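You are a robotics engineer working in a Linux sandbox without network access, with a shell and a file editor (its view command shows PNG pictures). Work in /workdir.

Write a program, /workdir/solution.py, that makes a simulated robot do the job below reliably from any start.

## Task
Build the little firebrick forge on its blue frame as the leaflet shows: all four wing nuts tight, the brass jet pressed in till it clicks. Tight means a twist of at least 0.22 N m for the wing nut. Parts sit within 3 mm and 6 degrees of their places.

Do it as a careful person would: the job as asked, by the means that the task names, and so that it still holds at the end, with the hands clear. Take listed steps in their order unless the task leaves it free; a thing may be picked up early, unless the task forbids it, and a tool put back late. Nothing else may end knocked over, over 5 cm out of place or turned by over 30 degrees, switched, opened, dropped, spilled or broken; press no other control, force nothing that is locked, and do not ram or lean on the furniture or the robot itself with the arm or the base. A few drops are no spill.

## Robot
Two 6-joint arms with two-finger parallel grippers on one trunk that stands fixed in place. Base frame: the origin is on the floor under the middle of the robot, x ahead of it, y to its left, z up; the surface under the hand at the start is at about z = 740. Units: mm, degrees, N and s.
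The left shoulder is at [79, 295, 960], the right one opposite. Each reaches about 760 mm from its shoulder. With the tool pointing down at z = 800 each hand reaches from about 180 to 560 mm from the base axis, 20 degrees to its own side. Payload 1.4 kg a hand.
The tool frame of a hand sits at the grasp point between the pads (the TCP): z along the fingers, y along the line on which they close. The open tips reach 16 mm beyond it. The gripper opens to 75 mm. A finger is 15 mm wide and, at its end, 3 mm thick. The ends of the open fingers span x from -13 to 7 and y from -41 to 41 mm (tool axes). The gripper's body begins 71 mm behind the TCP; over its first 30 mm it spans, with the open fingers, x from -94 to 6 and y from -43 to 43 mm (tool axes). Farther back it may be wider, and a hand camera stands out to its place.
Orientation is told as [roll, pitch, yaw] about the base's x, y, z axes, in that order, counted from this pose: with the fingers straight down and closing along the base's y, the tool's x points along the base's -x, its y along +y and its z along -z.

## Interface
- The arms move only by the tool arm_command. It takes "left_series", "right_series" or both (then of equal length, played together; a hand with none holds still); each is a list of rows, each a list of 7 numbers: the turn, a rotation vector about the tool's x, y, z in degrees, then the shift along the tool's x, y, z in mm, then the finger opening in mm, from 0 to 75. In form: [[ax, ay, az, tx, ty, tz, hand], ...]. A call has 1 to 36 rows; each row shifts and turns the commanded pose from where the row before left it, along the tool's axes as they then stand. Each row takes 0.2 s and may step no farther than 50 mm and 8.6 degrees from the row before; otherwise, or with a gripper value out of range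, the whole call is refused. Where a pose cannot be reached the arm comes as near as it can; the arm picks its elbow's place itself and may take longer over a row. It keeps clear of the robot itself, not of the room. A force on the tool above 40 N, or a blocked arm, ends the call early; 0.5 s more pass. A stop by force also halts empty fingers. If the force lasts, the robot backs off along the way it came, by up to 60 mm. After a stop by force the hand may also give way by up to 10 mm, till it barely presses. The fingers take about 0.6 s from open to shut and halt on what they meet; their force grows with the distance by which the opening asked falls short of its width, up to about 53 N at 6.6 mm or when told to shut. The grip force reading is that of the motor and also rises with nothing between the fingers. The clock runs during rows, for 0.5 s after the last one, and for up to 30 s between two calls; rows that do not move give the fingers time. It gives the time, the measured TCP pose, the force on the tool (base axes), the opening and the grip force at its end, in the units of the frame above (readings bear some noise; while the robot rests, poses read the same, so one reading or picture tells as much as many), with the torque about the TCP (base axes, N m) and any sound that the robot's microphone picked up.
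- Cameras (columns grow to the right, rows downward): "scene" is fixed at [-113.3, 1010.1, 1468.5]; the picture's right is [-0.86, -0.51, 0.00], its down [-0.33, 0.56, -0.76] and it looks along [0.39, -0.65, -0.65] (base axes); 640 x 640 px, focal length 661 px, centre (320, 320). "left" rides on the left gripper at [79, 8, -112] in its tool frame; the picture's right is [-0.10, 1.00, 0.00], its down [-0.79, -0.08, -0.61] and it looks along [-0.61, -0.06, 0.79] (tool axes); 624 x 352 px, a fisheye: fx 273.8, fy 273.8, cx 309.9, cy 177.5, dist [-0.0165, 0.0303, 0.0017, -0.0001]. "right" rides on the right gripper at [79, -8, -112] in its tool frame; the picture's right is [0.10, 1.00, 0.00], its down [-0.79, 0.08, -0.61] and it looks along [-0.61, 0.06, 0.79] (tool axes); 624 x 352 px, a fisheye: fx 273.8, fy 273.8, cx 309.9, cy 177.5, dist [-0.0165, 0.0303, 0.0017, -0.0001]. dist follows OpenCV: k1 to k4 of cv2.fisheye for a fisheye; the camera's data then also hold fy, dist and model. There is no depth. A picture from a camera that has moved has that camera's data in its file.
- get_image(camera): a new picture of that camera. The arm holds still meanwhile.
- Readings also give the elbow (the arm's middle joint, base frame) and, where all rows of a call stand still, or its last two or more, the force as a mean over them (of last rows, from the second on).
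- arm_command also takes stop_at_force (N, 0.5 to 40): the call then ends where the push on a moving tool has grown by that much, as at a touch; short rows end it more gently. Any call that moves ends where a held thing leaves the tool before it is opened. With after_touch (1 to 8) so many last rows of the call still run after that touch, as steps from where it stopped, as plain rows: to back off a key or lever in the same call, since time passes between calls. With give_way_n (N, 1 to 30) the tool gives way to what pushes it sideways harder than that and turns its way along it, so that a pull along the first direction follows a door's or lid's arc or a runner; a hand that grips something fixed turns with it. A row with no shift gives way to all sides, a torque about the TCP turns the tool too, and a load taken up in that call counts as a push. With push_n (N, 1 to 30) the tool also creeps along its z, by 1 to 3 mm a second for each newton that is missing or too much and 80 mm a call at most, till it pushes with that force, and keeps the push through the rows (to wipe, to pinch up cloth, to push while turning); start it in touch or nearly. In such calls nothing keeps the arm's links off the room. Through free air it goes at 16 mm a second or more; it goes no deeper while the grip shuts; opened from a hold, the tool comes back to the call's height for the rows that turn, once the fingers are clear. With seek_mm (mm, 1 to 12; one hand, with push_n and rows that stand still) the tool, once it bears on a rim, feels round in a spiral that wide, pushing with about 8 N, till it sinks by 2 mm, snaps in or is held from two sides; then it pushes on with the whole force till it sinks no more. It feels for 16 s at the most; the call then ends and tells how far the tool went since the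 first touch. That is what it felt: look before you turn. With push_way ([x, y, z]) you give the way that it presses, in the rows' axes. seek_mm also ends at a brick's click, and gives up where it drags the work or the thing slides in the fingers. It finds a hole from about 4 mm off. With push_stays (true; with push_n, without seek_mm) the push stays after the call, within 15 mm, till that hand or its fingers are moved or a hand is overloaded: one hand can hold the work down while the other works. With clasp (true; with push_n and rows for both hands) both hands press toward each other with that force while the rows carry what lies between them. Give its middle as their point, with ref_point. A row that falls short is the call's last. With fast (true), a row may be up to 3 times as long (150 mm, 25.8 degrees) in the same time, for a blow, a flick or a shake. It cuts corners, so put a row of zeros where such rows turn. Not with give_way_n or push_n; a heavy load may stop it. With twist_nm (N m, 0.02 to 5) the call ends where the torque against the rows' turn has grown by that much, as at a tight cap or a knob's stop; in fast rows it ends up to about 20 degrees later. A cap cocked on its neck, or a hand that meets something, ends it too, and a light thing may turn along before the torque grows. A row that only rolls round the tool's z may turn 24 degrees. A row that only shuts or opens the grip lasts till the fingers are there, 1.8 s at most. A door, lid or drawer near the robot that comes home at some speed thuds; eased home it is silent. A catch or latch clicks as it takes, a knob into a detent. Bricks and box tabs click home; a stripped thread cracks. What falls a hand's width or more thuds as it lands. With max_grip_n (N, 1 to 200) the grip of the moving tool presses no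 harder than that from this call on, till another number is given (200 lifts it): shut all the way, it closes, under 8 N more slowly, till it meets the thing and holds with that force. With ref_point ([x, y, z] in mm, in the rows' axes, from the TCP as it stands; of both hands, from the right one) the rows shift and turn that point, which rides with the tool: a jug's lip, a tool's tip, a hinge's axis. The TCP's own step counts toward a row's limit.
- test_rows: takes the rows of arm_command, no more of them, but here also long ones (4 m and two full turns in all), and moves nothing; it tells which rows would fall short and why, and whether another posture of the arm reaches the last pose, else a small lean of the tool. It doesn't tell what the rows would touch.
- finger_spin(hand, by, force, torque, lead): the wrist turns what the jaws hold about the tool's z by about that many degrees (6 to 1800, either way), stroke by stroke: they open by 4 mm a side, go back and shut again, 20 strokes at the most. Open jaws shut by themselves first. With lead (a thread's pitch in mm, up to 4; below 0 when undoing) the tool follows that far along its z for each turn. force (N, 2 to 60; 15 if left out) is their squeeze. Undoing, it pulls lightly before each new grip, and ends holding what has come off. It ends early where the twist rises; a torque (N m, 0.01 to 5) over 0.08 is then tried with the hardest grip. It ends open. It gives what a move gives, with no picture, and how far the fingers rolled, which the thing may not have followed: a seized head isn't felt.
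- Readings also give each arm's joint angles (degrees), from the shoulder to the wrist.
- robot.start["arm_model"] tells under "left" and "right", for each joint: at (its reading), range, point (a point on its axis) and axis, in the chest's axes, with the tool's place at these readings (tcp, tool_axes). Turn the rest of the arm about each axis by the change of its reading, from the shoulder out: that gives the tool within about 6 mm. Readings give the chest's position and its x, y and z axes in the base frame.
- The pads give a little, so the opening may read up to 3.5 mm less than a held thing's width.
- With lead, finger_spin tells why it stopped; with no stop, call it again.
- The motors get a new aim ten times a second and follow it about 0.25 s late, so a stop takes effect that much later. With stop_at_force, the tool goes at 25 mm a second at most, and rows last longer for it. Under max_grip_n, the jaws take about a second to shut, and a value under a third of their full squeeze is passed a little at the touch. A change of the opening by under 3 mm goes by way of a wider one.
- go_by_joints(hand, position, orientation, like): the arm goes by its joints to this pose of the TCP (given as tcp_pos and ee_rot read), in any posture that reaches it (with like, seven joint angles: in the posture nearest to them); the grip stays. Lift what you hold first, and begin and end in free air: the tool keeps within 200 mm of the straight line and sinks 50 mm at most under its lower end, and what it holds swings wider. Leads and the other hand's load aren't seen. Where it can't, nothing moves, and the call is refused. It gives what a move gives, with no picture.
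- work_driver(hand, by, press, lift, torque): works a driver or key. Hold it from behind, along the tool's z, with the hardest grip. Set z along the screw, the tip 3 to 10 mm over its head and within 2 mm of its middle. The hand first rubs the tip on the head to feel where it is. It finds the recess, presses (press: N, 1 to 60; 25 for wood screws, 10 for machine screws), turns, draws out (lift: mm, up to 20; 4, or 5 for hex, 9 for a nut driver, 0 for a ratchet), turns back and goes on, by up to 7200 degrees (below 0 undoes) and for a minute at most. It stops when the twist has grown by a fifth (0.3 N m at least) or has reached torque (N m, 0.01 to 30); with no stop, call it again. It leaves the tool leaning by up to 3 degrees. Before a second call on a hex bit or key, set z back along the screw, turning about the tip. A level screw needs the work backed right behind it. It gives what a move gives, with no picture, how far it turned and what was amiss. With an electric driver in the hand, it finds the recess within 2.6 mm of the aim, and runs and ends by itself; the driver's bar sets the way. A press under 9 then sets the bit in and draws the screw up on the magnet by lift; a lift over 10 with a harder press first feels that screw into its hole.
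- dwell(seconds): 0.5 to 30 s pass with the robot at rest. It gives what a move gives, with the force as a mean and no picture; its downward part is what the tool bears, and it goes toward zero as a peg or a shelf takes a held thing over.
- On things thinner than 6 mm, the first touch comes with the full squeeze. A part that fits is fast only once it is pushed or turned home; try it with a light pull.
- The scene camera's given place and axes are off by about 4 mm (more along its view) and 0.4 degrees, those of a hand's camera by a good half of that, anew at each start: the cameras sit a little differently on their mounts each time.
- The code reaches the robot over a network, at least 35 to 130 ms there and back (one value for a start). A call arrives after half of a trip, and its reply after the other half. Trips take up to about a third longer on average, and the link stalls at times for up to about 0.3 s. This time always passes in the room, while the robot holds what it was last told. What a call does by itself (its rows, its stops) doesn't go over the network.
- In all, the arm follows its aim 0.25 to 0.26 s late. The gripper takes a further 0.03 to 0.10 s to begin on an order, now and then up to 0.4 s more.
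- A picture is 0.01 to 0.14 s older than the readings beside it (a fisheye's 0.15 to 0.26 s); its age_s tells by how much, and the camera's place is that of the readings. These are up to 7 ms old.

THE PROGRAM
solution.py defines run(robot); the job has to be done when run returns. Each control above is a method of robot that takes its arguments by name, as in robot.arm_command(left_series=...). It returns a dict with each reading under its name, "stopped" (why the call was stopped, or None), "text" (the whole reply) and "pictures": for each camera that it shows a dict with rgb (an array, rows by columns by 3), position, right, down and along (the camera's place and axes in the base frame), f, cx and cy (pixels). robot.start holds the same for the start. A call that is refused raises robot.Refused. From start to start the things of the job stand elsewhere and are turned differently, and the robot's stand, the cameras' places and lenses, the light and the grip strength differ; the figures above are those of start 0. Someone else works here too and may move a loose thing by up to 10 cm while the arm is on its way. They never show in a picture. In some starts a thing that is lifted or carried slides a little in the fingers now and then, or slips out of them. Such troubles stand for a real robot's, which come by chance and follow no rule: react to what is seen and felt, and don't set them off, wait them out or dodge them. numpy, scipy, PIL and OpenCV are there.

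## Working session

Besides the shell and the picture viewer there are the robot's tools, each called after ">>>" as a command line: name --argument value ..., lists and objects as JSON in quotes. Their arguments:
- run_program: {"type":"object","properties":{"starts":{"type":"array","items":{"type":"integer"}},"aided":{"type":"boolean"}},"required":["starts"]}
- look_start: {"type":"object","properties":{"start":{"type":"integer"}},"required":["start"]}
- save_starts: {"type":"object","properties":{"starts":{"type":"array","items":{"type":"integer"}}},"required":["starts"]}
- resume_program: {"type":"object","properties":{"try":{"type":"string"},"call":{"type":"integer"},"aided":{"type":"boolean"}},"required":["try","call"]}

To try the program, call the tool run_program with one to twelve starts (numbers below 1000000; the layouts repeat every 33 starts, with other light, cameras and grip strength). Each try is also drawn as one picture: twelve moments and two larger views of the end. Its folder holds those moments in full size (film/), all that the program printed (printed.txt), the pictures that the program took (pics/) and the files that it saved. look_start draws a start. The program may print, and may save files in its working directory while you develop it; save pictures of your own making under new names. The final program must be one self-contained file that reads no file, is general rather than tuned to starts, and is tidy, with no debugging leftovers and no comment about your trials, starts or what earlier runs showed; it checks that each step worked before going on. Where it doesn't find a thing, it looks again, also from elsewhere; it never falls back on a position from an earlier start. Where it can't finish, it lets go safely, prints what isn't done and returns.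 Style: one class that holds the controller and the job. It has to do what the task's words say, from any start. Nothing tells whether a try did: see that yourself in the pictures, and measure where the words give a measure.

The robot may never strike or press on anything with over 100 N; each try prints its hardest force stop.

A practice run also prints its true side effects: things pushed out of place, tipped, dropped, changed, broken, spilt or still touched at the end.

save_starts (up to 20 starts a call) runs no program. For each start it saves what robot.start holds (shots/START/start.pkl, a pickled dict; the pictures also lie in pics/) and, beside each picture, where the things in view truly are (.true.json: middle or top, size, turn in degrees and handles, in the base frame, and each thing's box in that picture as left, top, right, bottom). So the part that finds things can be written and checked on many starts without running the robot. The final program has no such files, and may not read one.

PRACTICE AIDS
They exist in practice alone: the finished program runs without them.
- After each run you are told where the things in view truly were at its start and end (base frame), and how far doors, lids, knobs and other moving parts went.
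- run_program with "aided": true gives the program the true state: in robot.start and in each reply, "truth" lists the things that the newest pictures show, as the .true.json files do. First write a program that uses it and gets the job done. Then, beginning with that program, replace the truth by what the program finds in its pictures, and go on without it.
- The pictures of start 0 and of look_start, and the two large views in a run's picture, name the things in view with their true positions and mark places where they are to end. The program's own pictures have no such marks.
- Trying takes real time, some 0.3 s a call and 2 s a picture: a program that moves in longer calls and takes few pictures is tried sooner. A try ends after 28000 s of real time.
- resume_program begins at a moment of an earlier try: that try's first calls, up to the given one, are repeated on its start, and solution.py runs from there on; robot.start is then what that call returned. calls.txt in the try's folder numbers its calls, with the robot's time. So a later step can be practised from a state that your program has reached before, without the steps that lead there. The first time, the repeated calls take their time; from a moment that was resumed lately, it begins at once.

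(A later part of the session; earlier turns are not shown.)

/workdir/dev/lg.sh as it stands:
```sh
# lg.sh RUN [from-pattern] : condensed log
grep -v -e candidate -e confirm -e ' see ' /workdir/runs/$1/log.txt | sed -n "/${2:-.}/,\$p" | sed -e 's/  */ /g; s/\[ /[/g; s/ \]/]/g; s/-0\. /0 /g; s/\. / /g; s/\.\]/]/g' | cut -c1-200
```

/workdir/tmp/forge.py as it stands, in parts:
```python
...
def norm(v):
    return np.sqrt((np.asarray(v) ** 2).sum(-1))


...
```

```bash
cd /workdir && sh dev/lg.sh 039_start55 'part 12' | grep -v -e settle -e stroke -e tighten | cut -c1-150 | head -150
```

```text
[503 663] CHECKPOINT part 12, nut
[503 663] FETCH nut 12.61 [6, 2]
[503 663] PICK nut right [372.3 -339.5 758.3] tilt 40 [0 0 5.6] [-15.1 20.6 151.5 -28.7 21.8 27.9]
[515 676] grip 2.20
[515 676] SETBACK part 12, nut the nut is not in the hand
[522 682] CHECKPOINT part 12, nut
[522 682] LOST nut 10 [381.7 -337.9 748.2]
[522 682] SEARCH nut [381.7 -337.9 740]
[524 685] SEARCH nut [381.7 -337.9 740]
[526 688] see
[526 688] FETCH nut 13.70 [6, 2]
[526 688] PICK nut right [380.6 -356.4 758.6] tilt 40 [0 0 5.6] [-6.1 21.4 151.7 -33.9 -10.6 -13.7]
[528 691] SETBACK part 12, nut the nut is not where it was
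[534 695] CHECKPOINT part 12, nut
[534 695] LOST nut 4 [390 -360.5 748.6]
[536 697] SEARCH nut [390 -360.5 740]
[538 700] see
[538 700] SEARCH nut [390 -360.5 740]
[540 701] see
[540 701] FETCH nut 13.53 [6, 2]
[540 701] PICK nut right [316.5 -93.3 758.2] tilt 40 [0 0 5.6] [31.2 23 145.6 -22.8 26.3 33.9]
[553 716] grip 12.60
[555 718] inhand [0.1 0.6 -0.2] [0.3 -2.5 0.6]
[555 718] BRING [478.1 99.6 897.3] [45.1 44.3 63.2 33.4 -3.1 -5.4]
[557 722] inhand [0.5 -0.4 -0.2] [-1.2 1.4 -0.7]
[557 722] CHECKPOINT held nut
[559 725] inhand [0.7 0 -0.4] [-0.1 0.2 0.4]
[559 725] peck 2.90 [0 -0] -> [-0.4 0 0.7] [-0.4 0.3 0] [0 0.7 0.5 0 0.1 -0.1] ray [0.7 0.6 -0.4]
[562 729] released 28.50
[563 729] PUT nut [-0.8 -0.3 1.2] [0.2 0.6 0] 0.76
[563 729] CHECKPOINT screw
[563 729] TURN left 27.24 21 tilt 22 [-28.2 44.8 58.1 73.3 20.3 79.6] [-21.7 43.7 60.2 70.8 -22.6 -75.1]
[631 918] stop stopped in row 16 (left hand): the torque grew by the amount asked; the commanded pose is now the measured one
[643 935] stop stopped in row 1 (left hand): the held thing left the tool; the commanded pose is now the measured one
[645 938] stop stopped in row 5 (left hand): the torque grew by the amount asked; the commanded pose is now the measured one
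[649 943] stop stopped in row 4 (left hand): the held thing left the tool; the commanded pose is now the measured one
[667 966] nut [81.7 55.4 150.9] 0.82
[669 971] SETBACK part 12, nut the nut is not tight
[675 974] CHECKPOINT part 12, nut
[675 974] FETCH nut -inf [6, 2]
[675 974] PARK nut [403 230] 6.62
[675 974] PICK nut left [323.8 -147 758.5] tilt 14 [0 0 3.4] [-68.2 70.5 48.4 60.7 11.9 -90.9]
[681 986] grip 13.30
[683 988] inhand [0.5 0 0.1] [0.8 4.5 -4.1]
[683 988] BRING [403 230 740] [-5.6 60.9 72.1 65 -6.7 18.2]
[686 999] inhand [-0.1 -0.1 -0.2] [-0.3 2.2 -1.2]
[689 1002] inhand [0 0 -0] [0 0 0]
[692 1006] released 29.20
[693 1006] FETCH nut -inf [6, 2]
[693 1006] PARK nut [403 -370] 11.11
[693 1006] PICK nut right [389.8 -357.5 759.5] tilt 14 [0 0 3.4] [-10.1 29.5 122.7 13.1 -5.6 -25.2]
[696 1012] SETBACK part 12, nut the nut is not where it was
[702 1016] CHECKPOINT part 12, nut
[702 1016] FETCH nut -inf [6, 2]
[702 1016] PARK nut [403 -370] 11.14
[702 1016] PICK nut right [387.8 -357.8 759.5] tilt 14 [0 0 3.4] [-10.2 29.1 123.4 12.3 -4.3 -19.5]
[704 1019] SETBACK part 12, nut the nut is not where it was
[710 1022] CHECKPOINT part 12, nut
[710 1022] FETCH nut -inf [6, 2]
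[710 1022] PARK nut [403 -370] 11.14
[710 1022] PICK nut right [387.8 -357.7 759.5] tilt 14 [0 0 3.4] [-10.2 29.1 123.4 12.3 -4.3 -19.5]
[712 1025] SETBACK part 12, nut the nut is not where it was
[718 1028] CHECKPOINT part 12, nut
[718 1028] FETCH nut -inf [6, 2]
[718 1028] PARK nut [403 -370] 11.14
[718 1028] PICK nut right [387.8 -357.6 759.5] tilt 14 [0 0 3.4] [-10.2 29.1 123.4 12.3 -4.3 -19.5]
[720 1031] SETBACK part 12, nut the nut is not where it was
[726 1034] CHECKPOINT part 12, nut
[726 1034] FETCH nut -inf [6, 2]
[726 1034] PARK nut [403 -370] 11.14
[726 1034] PICK nut right [387.8 -357.6 759.5] tilt 14 [0 0 3.4] [-10.2 29.1 123.4 12.3 -4.3 -19.5]
[728 1037] SETBACK part 12, nut the nut is not where it was
[734 1040] CHECKPOINT end
[736 1044] END flat [-0.6 1 0.3] 0.15 0
[736 1044] END flat [-0.7 0.8 0.4] 0.18 0
[736 1044] END flat [1.8 1.6 0.1] 0.51 0
[736 1044] END long [-2.9 0.6 0.2] 0.52 0
[736 1044] END long [-0.3 -0.3 0] 0.34 0
[736 1044] END short [-1.9 0.3 0.5] 0.64 0
[736 1044] END flat [-0.6 0.8 0.5] 0.27 0
[736 1044] END bored [0.5 -0.8 1] 0.30 0
[736 1044] END flat [0.5 0.1 0.4] 0.35 0
[736 1044] END bar [-0.2 -0.8 0.7] 0.25 0
[736 1044] END bar [-1 0.3 0.5] 0.05 0
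```

```bash
cd /workdir && sh dev/lg.sh 039_start44 'part 12' | grep -v -e settle -e inhand -e stroke -e tighten | cut -c1-150 | head -100
```

```text
[670 826] CHECKPOINT part 12, nut
[670 826] FETCH nut 14.33 [7, 7]
[670 826] PICK nut right [313.8 -122.4 759.4] tilt 22 [0 0 4.1] [33.5 22.1 138 -1.2 5.4 6.6]
[671 830] arm_command {'stops so far': 1}
[672 833] arm_command {'stops so far': 1}
[674 834] arm_command {'stops so far': 1}
[675 835] arm_command {'stops so far': 1}
[676 836] arm_command {'stops so far': 1}
[677 836] arm_command {'stops so far': 1}
[678 838] arm_command {'stops so far': 1}
[680 839] arm_command {'stops so far': 1}
[681 840] arm_command {'stops so far': 1}
[682 840] arm_command {'stops so far': 1}
[683 841] arm_command {'stops so far': 1}
[684 842] arm_command {'stops so far': 1}
[685 843] arm_command {'stops so far': 1}
[686 843] arm_command {'stops so far': 1}
[687 844] arm_command {'stops so far': 1}
[687 844] grip 13.30
[688 846] arm_command {'stops so far': 1}
[689 846] BRING [285.7 -10.7 897.4] [51.8 12.4 106.2 42.6 -1.9 -14]
[690 849] arm_command {'stops so far': 1}
[691 849] CHECKPOINT held nut
[692 852] arm_command {'stops so far': 1}
[693 852] peck 2.90 [0 -0] -> [0.6 0.9 1.9] [0.2 -0.4 -0] [0.1 0.5 0.8 -0.4 -0.1 0] ray [-0.6 -0.5 -0.6]
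[694 854] arm_command {'stops so far': 1}
[695 854] peck -2 [0 -0] -> [0.7 0.9 1.9] [0 -0.1 -0] [0.1 1.1 1.4 -0.9 -0.2 -0.1] ray [-0.6 -0.5 -0.6]
[696 855] arm_command {'stops so far': 1}
[697 856] arm_command {'stops so far': 1}
[698 858] arm_command {'stops so far': 1}
[698 858] released 29.40
[699 858] PUT nut [1.4 2 3.3] [0.4 -0.3 0] 0.82
[699 858] CHECKPOINT screw
[699 858] TURN left 29.22 21 tilt 14 [-54.5 28.5 83.4 73.1 13.4 106.2] [-54.3 24 90.1 56.1 -9.3 -43.5]
[700 862] arm_command {'stops so far': 1}
[701 865] arm_command {'stops so far': 1}
[703 867] arm_command {'stops so far': 1}
[704 869] arm_command {'stops so far': 1}
[705 869] go_by_joints {'stops so far': 1}
[706 872] arm_command {'stops so far': 1}
[707 877] arm_command {'stops so far': 1}
[708 878] arm_command {'stops so far': 1}
[709 880] arm_command {'stops so far': 1}
[710 881] go_by_joints {'stops so far': 1}
[711 884] arm_command {'stops so far': 1}
[712 889] arm_command {'stops so far': 1}
[713 890] arm_command {'stops so far': 1}
[714 892] arm_command {'stops so far': 1}
[715 893] go_by_joints {'stops so far': 1}
[716 895] arm_command {'stops so far': 1}
[717 900] arm_command {'stops so far': 1}
[718 901] arm_command {'stops so far': 1}
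[719 904] arm_command {'stops so far': 1}
[720 904] go_by_joints {'stops so far': 1}
[721 907] arm_command {'stops so far': 1}
[722 912] arm_command {'stops so far': 1}
[723 913] arm_command {'stops so far': 1}
[724 915] arm_command {'stops so far': 1}
[725 916] go_by_joints {'stops so far': 1}
[726 918] arm_command {'stops so far': 1}
[727 923] arm_command {'stops so far': 1}
[728 924] arm_command {'stops so far': 1}
[729 927] arm_command {'stops so far': 1}
[730 928] go_by_joints {'stops so far': 1}
[731 930] arm_command {'stops so far': 1}
[732 935] arm_command {'stops so far': 1}
[733 936] arm_command {'stops so far': 1}
[734 938] arm_command {'stops so far': 1}
[735 939] go_by_joints {'stops so far': 1}
[736 942] arm_command {'stops so far': 1}
[737 947] arm_command {'stops so far': 1}
[738 948] arm_command {'stops so far': 1}
[739 950] arm_command {'stops so far': 1}
[740 951] go_by_joints {'stops so far': 1}
[741 954] arm_command {'stops so far': 1}
[742 959] arm_command {'stops so far': 1}
[743 960] arm_command {'stops so far': 1}
[744 962] arm_command {'stops so far': 1}
[745 963] go_by_joints {'stops so far': 1}
[746 965] arm_command {'stops so far': 1}
[747 970] arm_command {'stops so far': 1}
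[748 971] arm_command {'stops so far': 1}
[749 974] arm_command {'stops so far': 1}
[750 974] go_by_joints {'stops so far': 1}
[751 977] arm_command {'stops so far': 1}
[752 982] arm_command {'stops so far': 1}
[753 983] arm_command {'stops so far': 1}
[754 985] arm_command {'stops so far': 1}
[755 986] go_by_joints {'stops so far': 1}
[756 988] arm_command {'stops so far': 1}
[757 994] arm_command {'stops so far': 1}
[758 995] arm_command {'stops so far': 1}
[759 997] arm_command {'stops so far': 1}
[760 998] go_by_joints {'stops so far': 1}
[761 1000] arm_command {'stops so far': 1}
[762 1005] arm_command {'stops so far': 1}
[763 1007] arm_command {'stops so far': 1}
[764 1009] arm_command {'stops so far': 1}
[765 1010] go_by_joints {'stops so far': 1}
[766 1012] arm_command {'stops so far': 1}
```

```bash
cd /workdir && sed -i "s/grep -v -e candidate -e confirm -e ' see '/grep -v -e candidate -e confirm -e ' see' -e 'stops so far.: [0-9]*}'/" dev/lg.sh && sh dev/lg.sh 039_start44 'part 12' | grep -v -e settle -e inhand | awk '!/stroke [1-9] 20/' | cut -c1-130 | sed -n '10,130p'
```

```text
[699 858] PUT nut [1.4 2 3.3] [0.4 -0.3 0] 0.82
[699 858] CHECKPOINT screw
[699 858] TURN left 29.22 21 tilt 14 [-54.5 28.5 83.4 73.1 13.4 106.2] [-54.3 24 90.1 56.1 -9.3 -43.5]
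[707 877] stroke 0 20 14.00 [0.1 0.9 0.4 0.6 -0.3 -0.6] 0.10 [-0.6 0.7 3.1]
[757 994] stroke 10 20 14.80 [0.1 1.5 -0.4 1.2 -0.4 -0.8] 0.14 [-0.3 0.8 2.7]
[762 1005] stroke 11 20 14.30 [0.1 1.1 0.3 0.4 -0.7 -0.8] 0.15 [0.6 0.2 2.1]
[767 1018] stop stopped in row 12 (left hand): the torque grew by the amount asked; the commanded pose is now the measured one
[768 1018] stroke 12 9 14.00 [0 0 0 0 0 -0] 0.00 [-0.4 -0.1 0.7]
[769 1020] tighten 10 13.80 [-0.1 -0.4 0.3 -0.1 -0.2 -2] 0.36 0.34
[770 1021] tighten 11 13.80 [-0.1 -0.2 0.3 -0.1 -0.5 -3] 0.53 0.33
[771 1023] tighten 12 13.80 [-0.2 -0.1 0.1 0.1 -0.3 -2.7] 0.49 0.43
[772 1024] tighten 13 13.80 [-0.1 0 0.3 -0.1 -0.4 -3.2] 0.58 0.48
[773 1025] tighten 14 13.80 [-0.1 0.1 0.4 -0.1 -0.6 -3.7] 0.67 0.49
[774 1027] tighten 15 13.50 [-0.3 0.2 0.1 0.2 -0.2 -4] 0.72 0.60
[777 1029] nut [82.3 55.1 151] 0.68
[779 1033] DONE nut [0.3 0.1 -6.5]
[779 1033] CHECKPOINT part 13, nut
[779 1033] FETCH nut 13.60 [5, 6]
[779 1033] PICK nut right [347.2 -240.6 759.5] tilt 22 [0 0 4.1] [6.6 24.4 132.3 19 22.5 73.4]
[789 1047] grip 13.50
[791 1048] BRING [449.8 -7.5 897.2] [36 37.1 71.3 50.2 2.7 0.5]
[793 1052] CHECKPOINT held nut
[795 1055] peck 2.90 [0 -0] -> [-2 -0.7 6.3] [-0.2 0.2 -0] [0.1 0.4 1.6 -0.6 -0.1 0.1] ray [-0.6 -0.5 -0.6]
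[797 1058] peck 2.90 [1 0.7] -> [-0.1 0.1 0.8] [-0.1 -0.2 -0] [0.2 0.1 0.9 0 -0.3 -0] ray [-0.6 -0.5 -0.6]
[800 1062] released 29.40
[801 1062] PUT nut [0.6 0.5 1.1] [0 -1 0] 0.81
[801 1062] CHECKPOINT screw
[801 1062] TURN right 25.37 21 tilt 30 [30 49.5 51 76.3 31.2 79.1] [42.3 47.2 54.9 72.2 -27.8 -80.6]
[802 1064] excess [0.1 -1.4 1.3 -0.9 0.1 -0.2]
[803 1065] then [0 -1 0.5 -0.4 0.1 -0.2]
[809 1073] stop stopped in row 7 (right hand): the held thing left the tool; the commanded pose is now the measured one
[810 1073] stroke 0 4 19.20 [0 0 0 0 0.1 0.2] -0.04 [8.2 2.9 -2.3]
[811 1075] tighten 5 15.30 [0.1 -0.2 0.3 -1.7 1.2 2.9] -0.56 -0.65
[812 1077] tighten 6 13.30 [0.1 0 0.2 -1.9 1.4 1.8] -0.36 -0.52
[813 1078] tighten 7 4.70 [0.2 -0.1 0.4 -3.3 0.3 1.6] -0.32 -0.41
[814 1080] tighten 8 3.40 [0 0.1 0.1 -3.2 0.7 1.6] -0.32 -0.36
[815 1081] tighten 9 2.60 [0.2 0.1 0.2 -3.3 0 0.4] -0.08 -0.11
[816 1082] tighten 10 2.60 [0.2 0.2 0.1 -3.2 -0.5 -0.7] 0.14 0.10
[817 1084] tighten 11 2.60 [0.2 1 -0.5 -2.8 -1 -0.8] 0.15 0.06
[818 1085] tighten 12 2.60 [0 1.4 -0.4 -2.8 -1.1 -0.8] 0.16 0.10
[819 1086] tighten 13 2.60 [0 1.4 -0.3 -2.8 -1.3 -0.8] 0.15 0.13
[820 1088] tighten 14 2.60 [-0.1 1.2 -0.2 -2.8 -1.5 -0.7] 0.14 0.19
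[821 1089] tighten 15 2.60 [-0.1 1.3 -0.5 -2.2 -1.9 -1] 0.20 0.11
[822 1090] tighten 16 2.60 [-0.2 1.3 -0.5 -1.9 -2.2 -0.9] 0.17 0.17
[823 1092] tighten 17 2.60 [-0.2 1.4 -0.7 -1.3 -2.3 -1] 0.19 0.15
[824 1093] tighten 18 2.60 [-0.3 0.9 0.1 -1.7 -2.3 -0.8] 0.15 0.11
[825 1094] tighten 19 2.60 [-0.3 1.3 -0.9 -0.5 -2.6 -1.2] 0.23 0.14
[826 1096] tighten 20 2.60 [-0.4 1.4 -1.2 0.2 -2.7 -1.1] 0.21 0.17
[828 1097] nut [-82.1 55 158.1] 0.78
[830 1102] SETBACK part 13, nut the nut is not tight
[837 1107] CHECKPOINT part 13, nut
[837 1107] FETCH nut 20.71 [5, 6]
[837 1107] PICK nut left [443.5 -3.6 917.1] tilt 30 [0 0 4.8] [-39.4 33.2 78.9 39.1 3 3.4]
[845 1119] grip 13.30
[847 1120] BRING [449.5 -7.5 897.2] [-38.7 31.9 81.3 36.4 0.2 -1.4]
[848 1122] excess [0.1 -2.7 -0.1 0.7 -0.8 -0.7]
[849 1123] then [0.1 -2.6 -0.3 0.9 -0.7 -0.7]
[850 1123] CHECKPOINT held nut
[852 1126] peck 2.90 [0 -0] -> [-1 0.1 0.6] [-0.3 0 0] [0 0.5 0.6 0.2 -0.3 0.1] ray [-0.6 0.6 -0.5]
[855 1130] released 29.40
[856 1130] PUT nut [-2 -1 1.4] [-1.1 -0.1 -0] 0.71
[856 1130] CHECKPOINT screw
[856 1130] TURN right 25.21 21 tilt 30 [30.1 49 51.8 75.9 31.2 79.1] [42.4 46.8 55.6 72 -27.8 -80.7]
[864 1150] stroke 0 20 14.80 [0.1 2.1 0 0.4 0.5 -0.5] 0.09 [1.4 -1.7 0.9]
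[914 1278] stroke 10 20 6.80 [-0.3 2.1 0.6 -1.7 -0.4 -2.4] 0.47 [9.3 -8.7 -5.3]
[917 1281] nut [-81.7 55 151.6] 0.76
[919 1286] SETBACK part 13, nut the nut is not tight
[925 1289] CHECKPOINT part 13, nut
[925 1289] FETCH nut 14.67 [5, 6]
[925 1289] PICK nut left [439.2 -6.2 910] tilt 40 [0 0 5.6] [-44.3 28.7 90.6 27.1 21.8 26.8]
[933 1301] grip 13.30
[935 1302] BRING [449.8 -8.4 897.1] [-38.6 28.3 89 28.2 -0.6 -2.1]
[936 1304] excess [0 -2.5 -1.9 2.5 -0.6 -1.3]
[937 1305] then [0 -2.5 -1.9 2.5 -0.6 -1.2]
[938 1305] CHECKPOINT held nut
[939 1309] SETBACK part 13, nut the nut is not in the hand
[942 1313] stop stopped in row 6 (left hand): the held thing left the tool; the commanded pose is now the measured one
[947 1316] CHECKPOINT part 13, nut
[947 1316] FETCH nut 17.50 [4, 6]
[947 1316] PICK nut left [436.3 3.8 913.3] tilt 34 [0 0 5.6] [-38.1 27.5 90.4 29 -1.5 -2.4]
[962 1328] grip 2.10
[962 1328] SETBACK part 13, nut the nut is not in the hand
[969 1334] CHECKPOINT part 13, nut
[969 1334] FETCH nut 18.63 [4, 6]
[969 1334] PICK nut left [442.8 -1.8 912.6] tilt 24 [0 0 4.8] [-38.8 38.3 70.3 48.3 0.5 -0.9]
[975 1339] grip 12.00
[976 1341] SETBACK part 13, nut the nut is not in the hand
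[983 1348] CHECKPOINT part 13, nut
[983 1348] FETCH nut 22.31 [5, 6]
[983 1348] PICK nut left [442.9 -1.3 919] tilt 15 [0 0 4.1] [-38.7 50.4 46.7 69.3 0.2 -2]
[992 1355] SETBACK part 13, nut the place is out of reach
[999 1359] CHECKPOINT part 13, nut
[999 1359] FETCH nut 34.67 [5, 6]
[999 1359] PICK nut left [438.7 3.4 918.5] tilt 33 [0 0 5.6] [-37.8 28.2 87.7 31.9 -1.5 0.4]
[1004 1365] grip 2.30
[1004 1365] SETBACK part 13, nut the nut is not in the hand
[1011 1370] CHECKPOINT part 13, nut
[1011 1370] FETCH nut 23.18 [4, 6]
[1011 1370] PICK nut left [440 3.4 918.5] tilt 15 [0 0 4.1] [-37.7 47.7 51.7 66.5 -2 -0.7]
[1012 1372] excess [0 1.1 -1.2 0.8 0 -0.1]
[1013 1373] then [0 1.1 -1.1 0.8 -0.1 -0.1]
[1023 1381] grip 2.30
[1023 1381] SETBACK part 13, nut the nut is not in the hand
[1026 1384] stop stopped in row 2 (left hand): the held thing left the tool; the commanded pose is now the measured one
[1030 1387] stop stopped in row 1 (left hand): the held thing left the tool; the commanded pose is now the measured one
[1032 1388] CHECKPOINT end
[1033 1389] stop stopped in row 2 (left hand): the held thing left the tool; the commanded pose is now the measured one
[1035 1392] stop stopped in row 2 (left hand): the held thing left the tool; the commanded pose is now the measured one
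[1036 1392] END flat [1.2 0.5 0.5] 0.13 0
[1036 1392] END flat [1.1 -1.9 0.4] 0.30 0
[1036 1392] END flat [-0.9 -0.7 0.2] 0.32 0
[1036 1392] END long [-1.2 -1.2 0.4] 0.76 0
[1036 1392] END long [-0.2 -0.6 0.3] 0.35 0
[1036 1392] END short [-1.1 10.6 -0.3] 0.28 0
[1036 1392] END flat [-1.3 -2.3 0.9] 0.65 0
[1036 1392] END bored [-3 -2.9 0.8] 0.28 0
[1036 1392] END flat [2.6 -4.4 0.9] 0.24 0
[1036 1392] END bar [0.8 0.3 1.1] 0.30 0
[1036 1392] END bar [2.2 -0.3 1.2] 0.35 0
[1036 1392] END nut [0.3 0.1 -6.5] 0.53 0
```

```bash
cd /workdir && sh dev/lg.sh 039_start55 'part 12' | sed -n '/stroke 10/,/SETBACK/p' | cut -c1-130 | head -36; grep -A14 'PICK nut right \[ 372' runs/039_start55/log.txt | cut -c1-150; python dev/ov.py 039_start55 2 2 506 511 522 528
```

```text
[621 892] stroke 10 20 14.80 [0.3 1.9 0.5 0.4 0.4 -0.8] 0.15 [0 -1.1 3.1]
[626 906] stroke 11 20 14.10 [0.3 2 0.7 0.1 0.3 -0.3] 0.06 [-0.1 -1.1 2.1]
[631 918] stop stopped in row 16 (left hand): the torque grew by the amount asked; the commanded pose is now the measured one
[632 919] stroke 12 14 14.40 [0 0 0 0 0.1 0] -0.00 [0.1 -0.5 2.4]
[633 920] tighten 15 14.10 [0.2 0.8 -0.3 0.8 -0.7 -2.2] 0.42 0.36
[634 922] tighten 16 14.10 [0.2 0.7 -0.1 0.6 -0.7 -2.5] 0.47 0.37
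[635 923] tighten 17 14.10 [0.3 0.8 -0.3 0.9 -0.7 -2.9] 0.54 0.44
[636 924] tighten 18 14.10 [0.3 0.8 -0.2 0.9 -0.7 -3.2] 0.59 0.48
[637 926] tighten 19 14.10 [0.3 0.7 -0.2 0.9 -0.7 -3.4] 0.65 0.66
[638 927] tighten 20 14.40 [0.3 0.3 0.6 0.1 -0.5 -3.5] 0.65 0.59
[643 935] stop stopped in row 1 (left hand): the held thing left the tool; the commanded pose is now the measured one
[645 938] stop stopped in row 5 (left hand): the torque grew by the amount asked; the commanded pose is now the measured one
[646 938] stroke 13 2 23.70 [0.1 -0.1 0.1 -0.2 0 -0.2] 0.04 [8.5 -4.6 -1.1]
[647 940] tighten 3 22.60 [0.5 -0.4 0.3 -0.5 1.1 -3.7] 0.68 0.63
[648 941] tighten 4 22.60 [0.7 -0.4 0.3 -0.7 0.8 -3.3] 0.61 0.52
[649 943] stop stopped in row 4 (left hand): the held thing left the tool; the commanded pose is now the measured one
[650 944] tighten 5 0.00 [0 0 0 -0.1 0 0.1] -0.02 -0.03
[651 945] tighten 6 0.00 [0.6 -0.5 0.6 -2.8 0.7 -0.5] 0.08 0.01
[652 946] tighten 7 0.00 [0.4 -0.3 0.4 -2.8 0.8 -0.4] 0.08 0.03
[653 948] tighten 8 0.00 [0.4 -0.5 0.7 -3 0.9 -0.5] 0.10 0.05
[654 949] tighten 9 0.00 [0.5 0 -0.3 -2.2 0.6 -0.5] 0.09 0.11
[655 950] tighten 10 0.00 [0.5 0.2 0 -2.5 0.4 -0.6] 0.10 0.05
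[656 952] tighten 11 0.00 [0.3 0.7 -0.6 -2 0.7 -0.6] 0.12 0.02
[657 953] tighten 12 0.00 [0.4 1 -0.4 -2.3 0.1 -0.6] 0.10 0.01
[658 954] tighten 13 0.00 [0.3 1 -0.3 -2.4 0.2 -0.8] 0.15 0.07
[659 956] tighten 14 0.00 [0.3 1.1 -0.5 -1.7 0.7 -0.4] 0.07 0.01
[660 957] tighten 15 0.00 [0.2 1.4 -1 -1.1 0.4 -0.6] 0.11 -0.01
[661 959] tighten 16 0.00 [0.3 0.9 -0.2 -1.8 0.1 -0.6] 0.11 0.00
[662 960] tighten 17 0.00 [0.2 0.9 -0.4 -1.6 0.3 -0.4] 0.07 0.03
[663 962] tighten 18 0.00 [0.2 1 -0.4 -1.6 0.1 -0.5] 0.09 0.06
[664 963] tighten 19 0.00 [0.2 0.9 -0.5 -1.5 0.1 -0.5] 0.10 0.03
[665 964] tighten 20 0.00 [0.3 0.9 -0.6 -1.4 -0.3 -0.8] 0.14 0.05
[667 966] nut [81.7 55.4 150.9] 0.82
[669 971] SETBACK part 12, nut the nut is not tight
[503 663] PICK nut right [ 372.3 -339.5  758.3] tilt 40 [-0.  -0.   5.6] [-15.1  20.6 151.5 -28.7  21.8  27.9]
[505 667]   see frame 158 0.79 0.84 nut 153 0.75 0.69
[508 670]   settle 3 [2.1 0.3 0.7] 0.17
[510 672]   see frame 154 0.81 0.83 nut 156 0.68 0.55
[514 675]   settle 4 [ 2.2 -0.7  0.9] -0.09
[515 676]   grip 2.20
[515 676] SETBACK part 12, nut the nut is not in the hand
[518 678]   see frame 228 0.72 0.92
[522 682]   see frame 157 0.79 0.82 ~ nut! 157 0.10 0.00
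[522 682] CHECKPOINT part 12, nut
[522 682] LOST nut 10 [ 381.7 -337.9  748.2]
[522 682] SEARCH nut [ 381.7 -337.9  740. ]
[524 685]   see frame 42 0.87 0.75
[524 685] SEARCH nut [ 381.7 -337.9  740. ]
[526 688]   see
```

View /workdir/tmp/m.png

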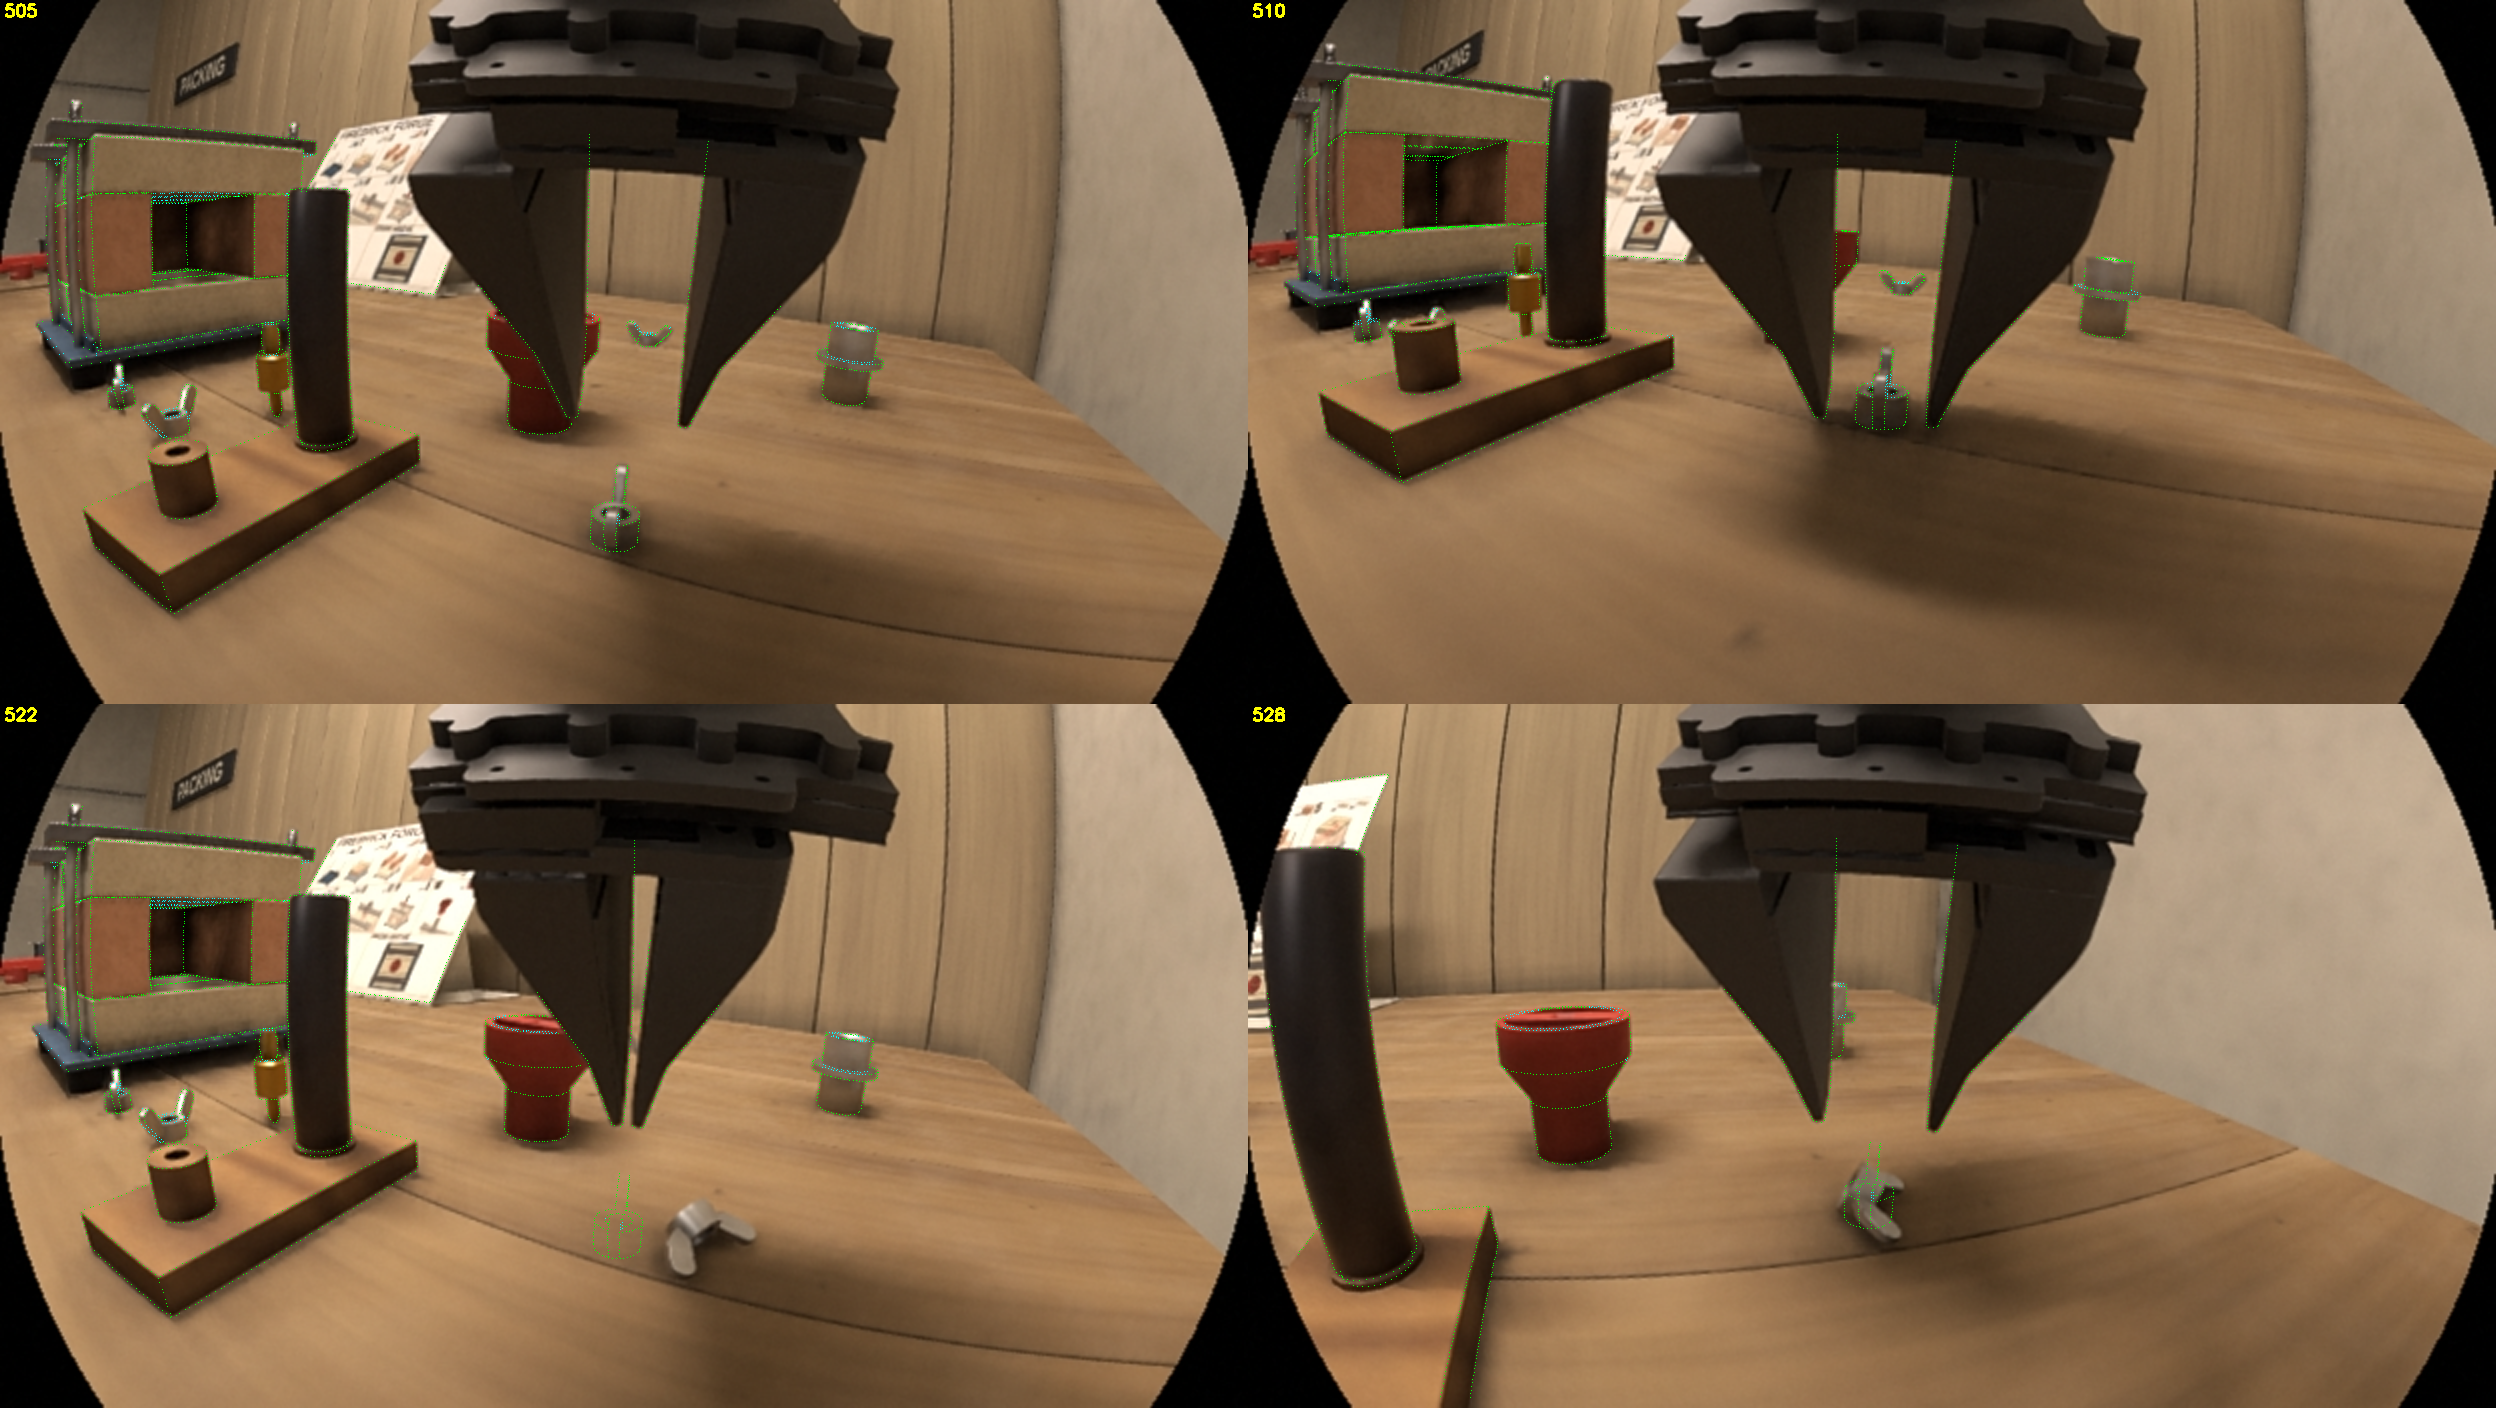

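```bash
cd /workdir && for s in 42 44 45 51 52 55; do echo "== $s"; sh dev/lg.sh 039_start$s | sed '/part 12/q' | grep -E "PARK|SETBACK|SITE|heard|stop |excess|LOST|frame off" | cut -c1-130 | head -50; done; head -5 runs/039_start52/calls.txt | cut -c1-200
```

```text
== 42
[21 22] SITE [420 -0] -90.00 []
[21 22] PARK long [380 -495] 25.08
[38 71] PARK bar [355 505] 13.31
[74 128] frame off [-3.9 -4.4 0] [0 0 1.1]
[74 128] LOST flat 2 [301.2 414.5 756]
[175 268] excess [0.1 1.2 -1.6 1.1 -0.3 -0.3]
[354 461] SETBACK part 6, short a long brick has to be set again
[395 514] SETBACK part 5, long the place is out of reach
[401 518] SETBACK part 5, long the long sits badly in the hand
[407 527] excess [0.1 0.6 -0.4 1.8 0.1 -0.3]
[454 578] SETBACK part 5, long a short brick has to be set again
[460 582] LOST short 5 [494.5 -2.8 820.2]
[468 607] excess [0.3 1.4 -1.2 0.1 -0.1 0.5]
[522 729] excess [-0.1 1.2 -1.3 0.8 -0.4 0]
[526 736] excess [-0.1 1.1 -1.4 0.3 0 0.3]
[536 750] SETBACK part 5, long a short is not to be found
[549 771] excess [0.2 1.8 -2 1 0.4 -0.2]
[551 772] SETBACK part 6, short the short is not where it was
[559 777] SETBACK part 6, short the short is not where it was
[568 784] SETBACK part 6, short the short is not where it was
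[576 792] excess [-0.1 -1.3 1.5 -1.2 0.1 -0.3]
[578 793] SETBACK part 6, short the short is not where it was
[587 800] SETBACK part 6, short the short is not where it was
[594 806] excess [0.3 1.5 -1.9 1.5 -0.4 -0.3]
[602 812] SETBACK part 6, short the short is not in the hand
[609 817] LOST short 11 [575.5 -44.2 768]
[626 852] excess [-0.3 -1 1.2 -0.3 -0.1 0.3]
[673 955] SETBACK part 6, short a short is not to be found
== 44
[21 21] SITE [378 10] -180.00 ['bar', 'bar']
[21 21] PARK nut [398 -170] 11.17
[24 57] SETBACK setting the frame up the nut is not where it was
[30 61] LOST nut 4 [436 -131.1 748.5]
[38 82] SITE [378 40] -180.00 ['bar', 'bar']
[38 82] PARK nut [398 -145] 11.14
[55 101] PARK bar [473 -195] 12.90
[64 116] excess [0 0.9 0 -1.3 -0.3 0.2]
[78 128] PARK bar [373 480] 13.47
[100 163] excess [-0.1 0 1.1 -1.4 0.2 -0]
[108 174] stop stopped in row 9 (left hand): the arm was blocked; the commanded pose is now the measured one
[117 188] frame off [11.8 -1.1 0] [0 0 0.8]
[230 335] SETBACK part 4, long a long brick has to be set again
[269 378] excess [0 0.7 0.2 -1.4 0.8 0.4]
[302 410] SETBACK part 5, long a long brick has to be set again
[332 445] SETBACK part 4, long a long brick has to be set again
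[361 480] SETBACK part 5, long a long brick has to be set again
[406 532] SETBACK part 6, short a long brick has to be set again
[436 561] SETBACK part 4, long a short brick has to be set again
[484 621] PARK bored [423 355] 14.47
[485 626] excess [0 1.4 -2.4 1.3 0.5 0.5]
[495 639] excess [0.3 0.1 0.3 -2.7 -0.6 -0.6]
== 45
[21 21] SITE [410 10] -90.00 []
[21 21] PARK long [330 -520] 25.00
[33 67] excess [-0.3 -0.8 0.5 -1.1 0.2 0.4]
[44 76] PARK bar [455 -320] 13.33
[64 111] excess [-0.1 1.2 -1.4 0.3 -0.2 -0.3]
[78 128] frame off [3.2 -7.4 0] [0 0 -1]
[185 265] excess [0.3 0.9 -1.4 0.9 -0.4 -0.5]
[328 383] excess [0.1 -0.5 2.2 -1.4 -0.6 -0.1]
[359 425] SETBACK part 4, long a long brick has to be set again
[386 455] PARK long [330 -520] 18.94
[395 474] excess [-0.1 0.4 0.1 -1.9 -0.4 -0.3]
== 51
[21 21] SITE [420 -10] -90.00 []
[21 21] PARK flat [305 530] 25.07
[38 68] PARK bar [430 380] 13.21
[105 178] excess [0.1 0.3 0.4 -1.1 -0.4 -0.2]
[207 286] excess [0.1 0.6 0 -1.4 -0.7 -0.3]
[230 305] PARK long [330 -220] 24.76
[268 354] SETBACK part 5, long a long brick has to be set again
[285 376] excess [-0.2 1 -1.4 0.5 0.5 0.4]
[300 390] SETBACK part 5, long a long brick has to be set again
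[397 509] SETBACK part 6, short a long brick has to be set again
[479 648] SETBACK part 5, long the place is out of reach
[485 653] SETBACK part 5, long the long sits badly in the hand
[492 663] excess [0.1 1 -0.3 1.5 0.4 -0.3]
[543 716] SETBACK part 5, long a short brick has to be set again
[549 719] LOST short 4 [513.1 -16.8 820.3]
[558 740] excess [-0.1 1.3 -1.6 0.3 -0.1 0]
[566 754] excess [-0.2 1.5 -1.7 0.9 -0.4 0.3]
[583 786] excess [0.2 1.3 -1.7 0.8 0.2 -0.5]
[617 851] SETBACK part 5, long a short is not to be found
[687 985] SETBACK part 5, long a short is not to be found
[704 1011] PARK short [380 -220] 11.89
[707 1021] SETBACK part 6, short the short is not where it was
[713 1025] LOST short 4 [566.3 -48.6 768]
[715 1028] PARK short [380 -220] 12.33
[717 1033] SETBACK part 6, short the short is not where it was
[723 1036] LOST short 4 [567.5 -51.4 768]
[727 1043] SETBACK part 6, short the short is not where it was
[733 1047] LOST short 4 [567 -39.7 768]
[737 1052] SETBACK part 6, short the short is not where it was
[745 1056] SETBACK part 6, short the short is not where it was
[754 1064] SETBACK part 6, short the short is not where it was
[761 1069] SETBACK part 6, short no way to bring a short to its place
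== 52
[7 8] excess [0.1 -0.2 1.3 -1.4 0.1 -0.3]
[8 9] excess [0.4 1.3 -1.8 0.6 0.3 0.1]
[23 24] SITE [410 50] 90.00 []
[23 24] PARK nut [230 -45] 10.57
[48 81] PARK bar [480 -320] 13.32
[82 140] frame off [1.7 7.2 0] [0 0 1.3]
[154 258] excess [0.2 1.4 -2.1 0.9 -0.4 -0.2]
[253 368] SETBACK part 5, long a long brick has to be set again
[306 444] SETBACK part 7, flat the flat is not where it was
[313 450] LOST flat 4 [295.2 316 756]
[422 581] excess [-0.1 0.8 0.5 -1.1 -0.3 0.4]
== 55
[7 8] excess [0.3 1.3 -1.7 0.5 0.2 0.3]
[22 22] SITE [410 40] -0.00 ['bar']
[22 22] PARK long [403 -395] 25.06
[40 73] PARK nut [328 -145] 11.07
[59 94] PARK bar [253 55] 13.40
[79 116] PARK bar [378 -470] 13.43
[113 168] frame off [-14.1 5.4 0] [0 0 -0.6]
[113 168] PARK bar [528 -320] 13.57
[158 243] excess [0 0.5 0.9 -1.1 0.3 0]
[280 391] PARK short [403 -395] 16.35
[312 435] excess [-0.2 1.7 -2.6 1.5 -0.2 -0]
[344 480] excess [0.3 1.3 -1.4 0.6 0.4 0.1]
[352 492] excess [0 -1.4 1.2 -1.1 -0.3 -0.6]
[422 567] excess [-0.1 1.3 -1.8 1.2 0.3 0.4]
[470 620] excess [0.2 1.4 -1.4 -0.2 -1.1 -0.4]
1 2.0 s arm_command
2 2.1 s get_image
3 2.3 s get_image
4 5.4 s arm_command
5 5.5 s get_image
```

```bash
cd /workdir && python - <<'E'
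import re,numpy as np
for s in (42,44,45,51,52,55):
    last='';out=[]
    for l in open(f'runs/039_start{s}/log.txt'):
        if 'PICK' in l: kind=l.split()[3]
        if 'inhand' in l:
            v=[float(x) for x in re.findall(r'-?\d+\.\d*',l.split('inhand')[1])]
            if np.linalg.norm(v[:3])>2.5 or np.linalg.norm(v[3:])>3.5: out.append((l.split()[0][1:],kind,last,v))
        for w in ('grip','BRING','peck','settle'):
            if ' '+w+' ' in l: last=w
    print(s,len(out))
    for o in out[:14]: print('  ',*o)
E
```

```text
42 2
   389 long settle [18.8, -0.1, 3.2, -0.1, -20.4, -0.1]
   395 long peck [24.7, -0.5, 3.0, -0.4, -24.1, -0.6]
44 11
   46 nut grip [1.0, -0.1, 0.7, -0.7, -4.6, -0.1]
   51 nut settle [-1.0, 0.0, 0.4, -0.2, 3.5, 0.7]
   220 long BRING [0.4, -0.2, -4.9, -0.2, -0.7, -0.1]
   268 long grip [-1.2, -0.5, -2.6, 0.5, 3.0, -0.4]
   271 long BRING [1.3, 0.6, 5.3, -0.1, -4.1, 0.3]
   319 long grip [-1.7, -0.3, -4.2, -0.3, 3.2, -0.1]
   374 long grip [-1.0, -0.5, -5.1, -0.4, -0.6, -0.1]
   398 short BRING [5.0, 0.1, -9.6, -0.0, -2.9, 0.1]
   516 bored BRING [-0.4, 0.0, -3.8, 0.0, -0.3, 0.0]
   935 nut grip [-1.1, -0.1, 0.6, -0.5, 4.7, 0.2]
   938 nut BRING [1.9, 0.2, -1.7, 1.9, -21.7, -3.6]
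45 9
   55 bar BRING [0.4, 0.0, -3.8, -0.6, -1.7, -0.2]
   475 bored BRING [0.6, -0.1, -3.7, -0.1, -0.0, -0.0]
   770 nut grip [3.5, -0.3, 2.7, -0.8, -4.7, -0.6]
   772 nut BRING [-1.9, 0.0, -0.9, -0.1, 4.5, 0.3]
   791 nut grip [2.4, -0.4, 2.9, -0.4, 1.8, -0.3]
   1128 nut BRING [-1.0, -0.3, 0.8, -0.7, 6.8, 0.1]
   1143 nut grip [1.8, -0.2, 0.9, 1.2, -5.5, -0.8]
   1482 nut BRING [-2.1, -0.1, 0.1, 0.0, 8.6, -0.1]
   1663 nut BRING [0.9, 0.2, -1.4, 0.7, -6.2, 1.2]
51 4
   431 long settle [4.5, 0.3, 0.3, 0.5, -4.7, 0.1]
   433 long peck [7.1, -0.2, 0.7, -0.2, -7.6, 0.1]
   435 long peck [6.7, -0.0, 0.3, -0.0, -7.7, 0.0]
   479 long peck [17.4, 0.2, 0.4, 0.3, -18.5, 0.1]
52 1
   907 nut grip [-1.2, -0.1, 0.4, -0.3, 5.6, 0.2]
55 1
   683 nut grip [0.5, 0.0, 0.1, 0.8, 4.5, -4.1]
```

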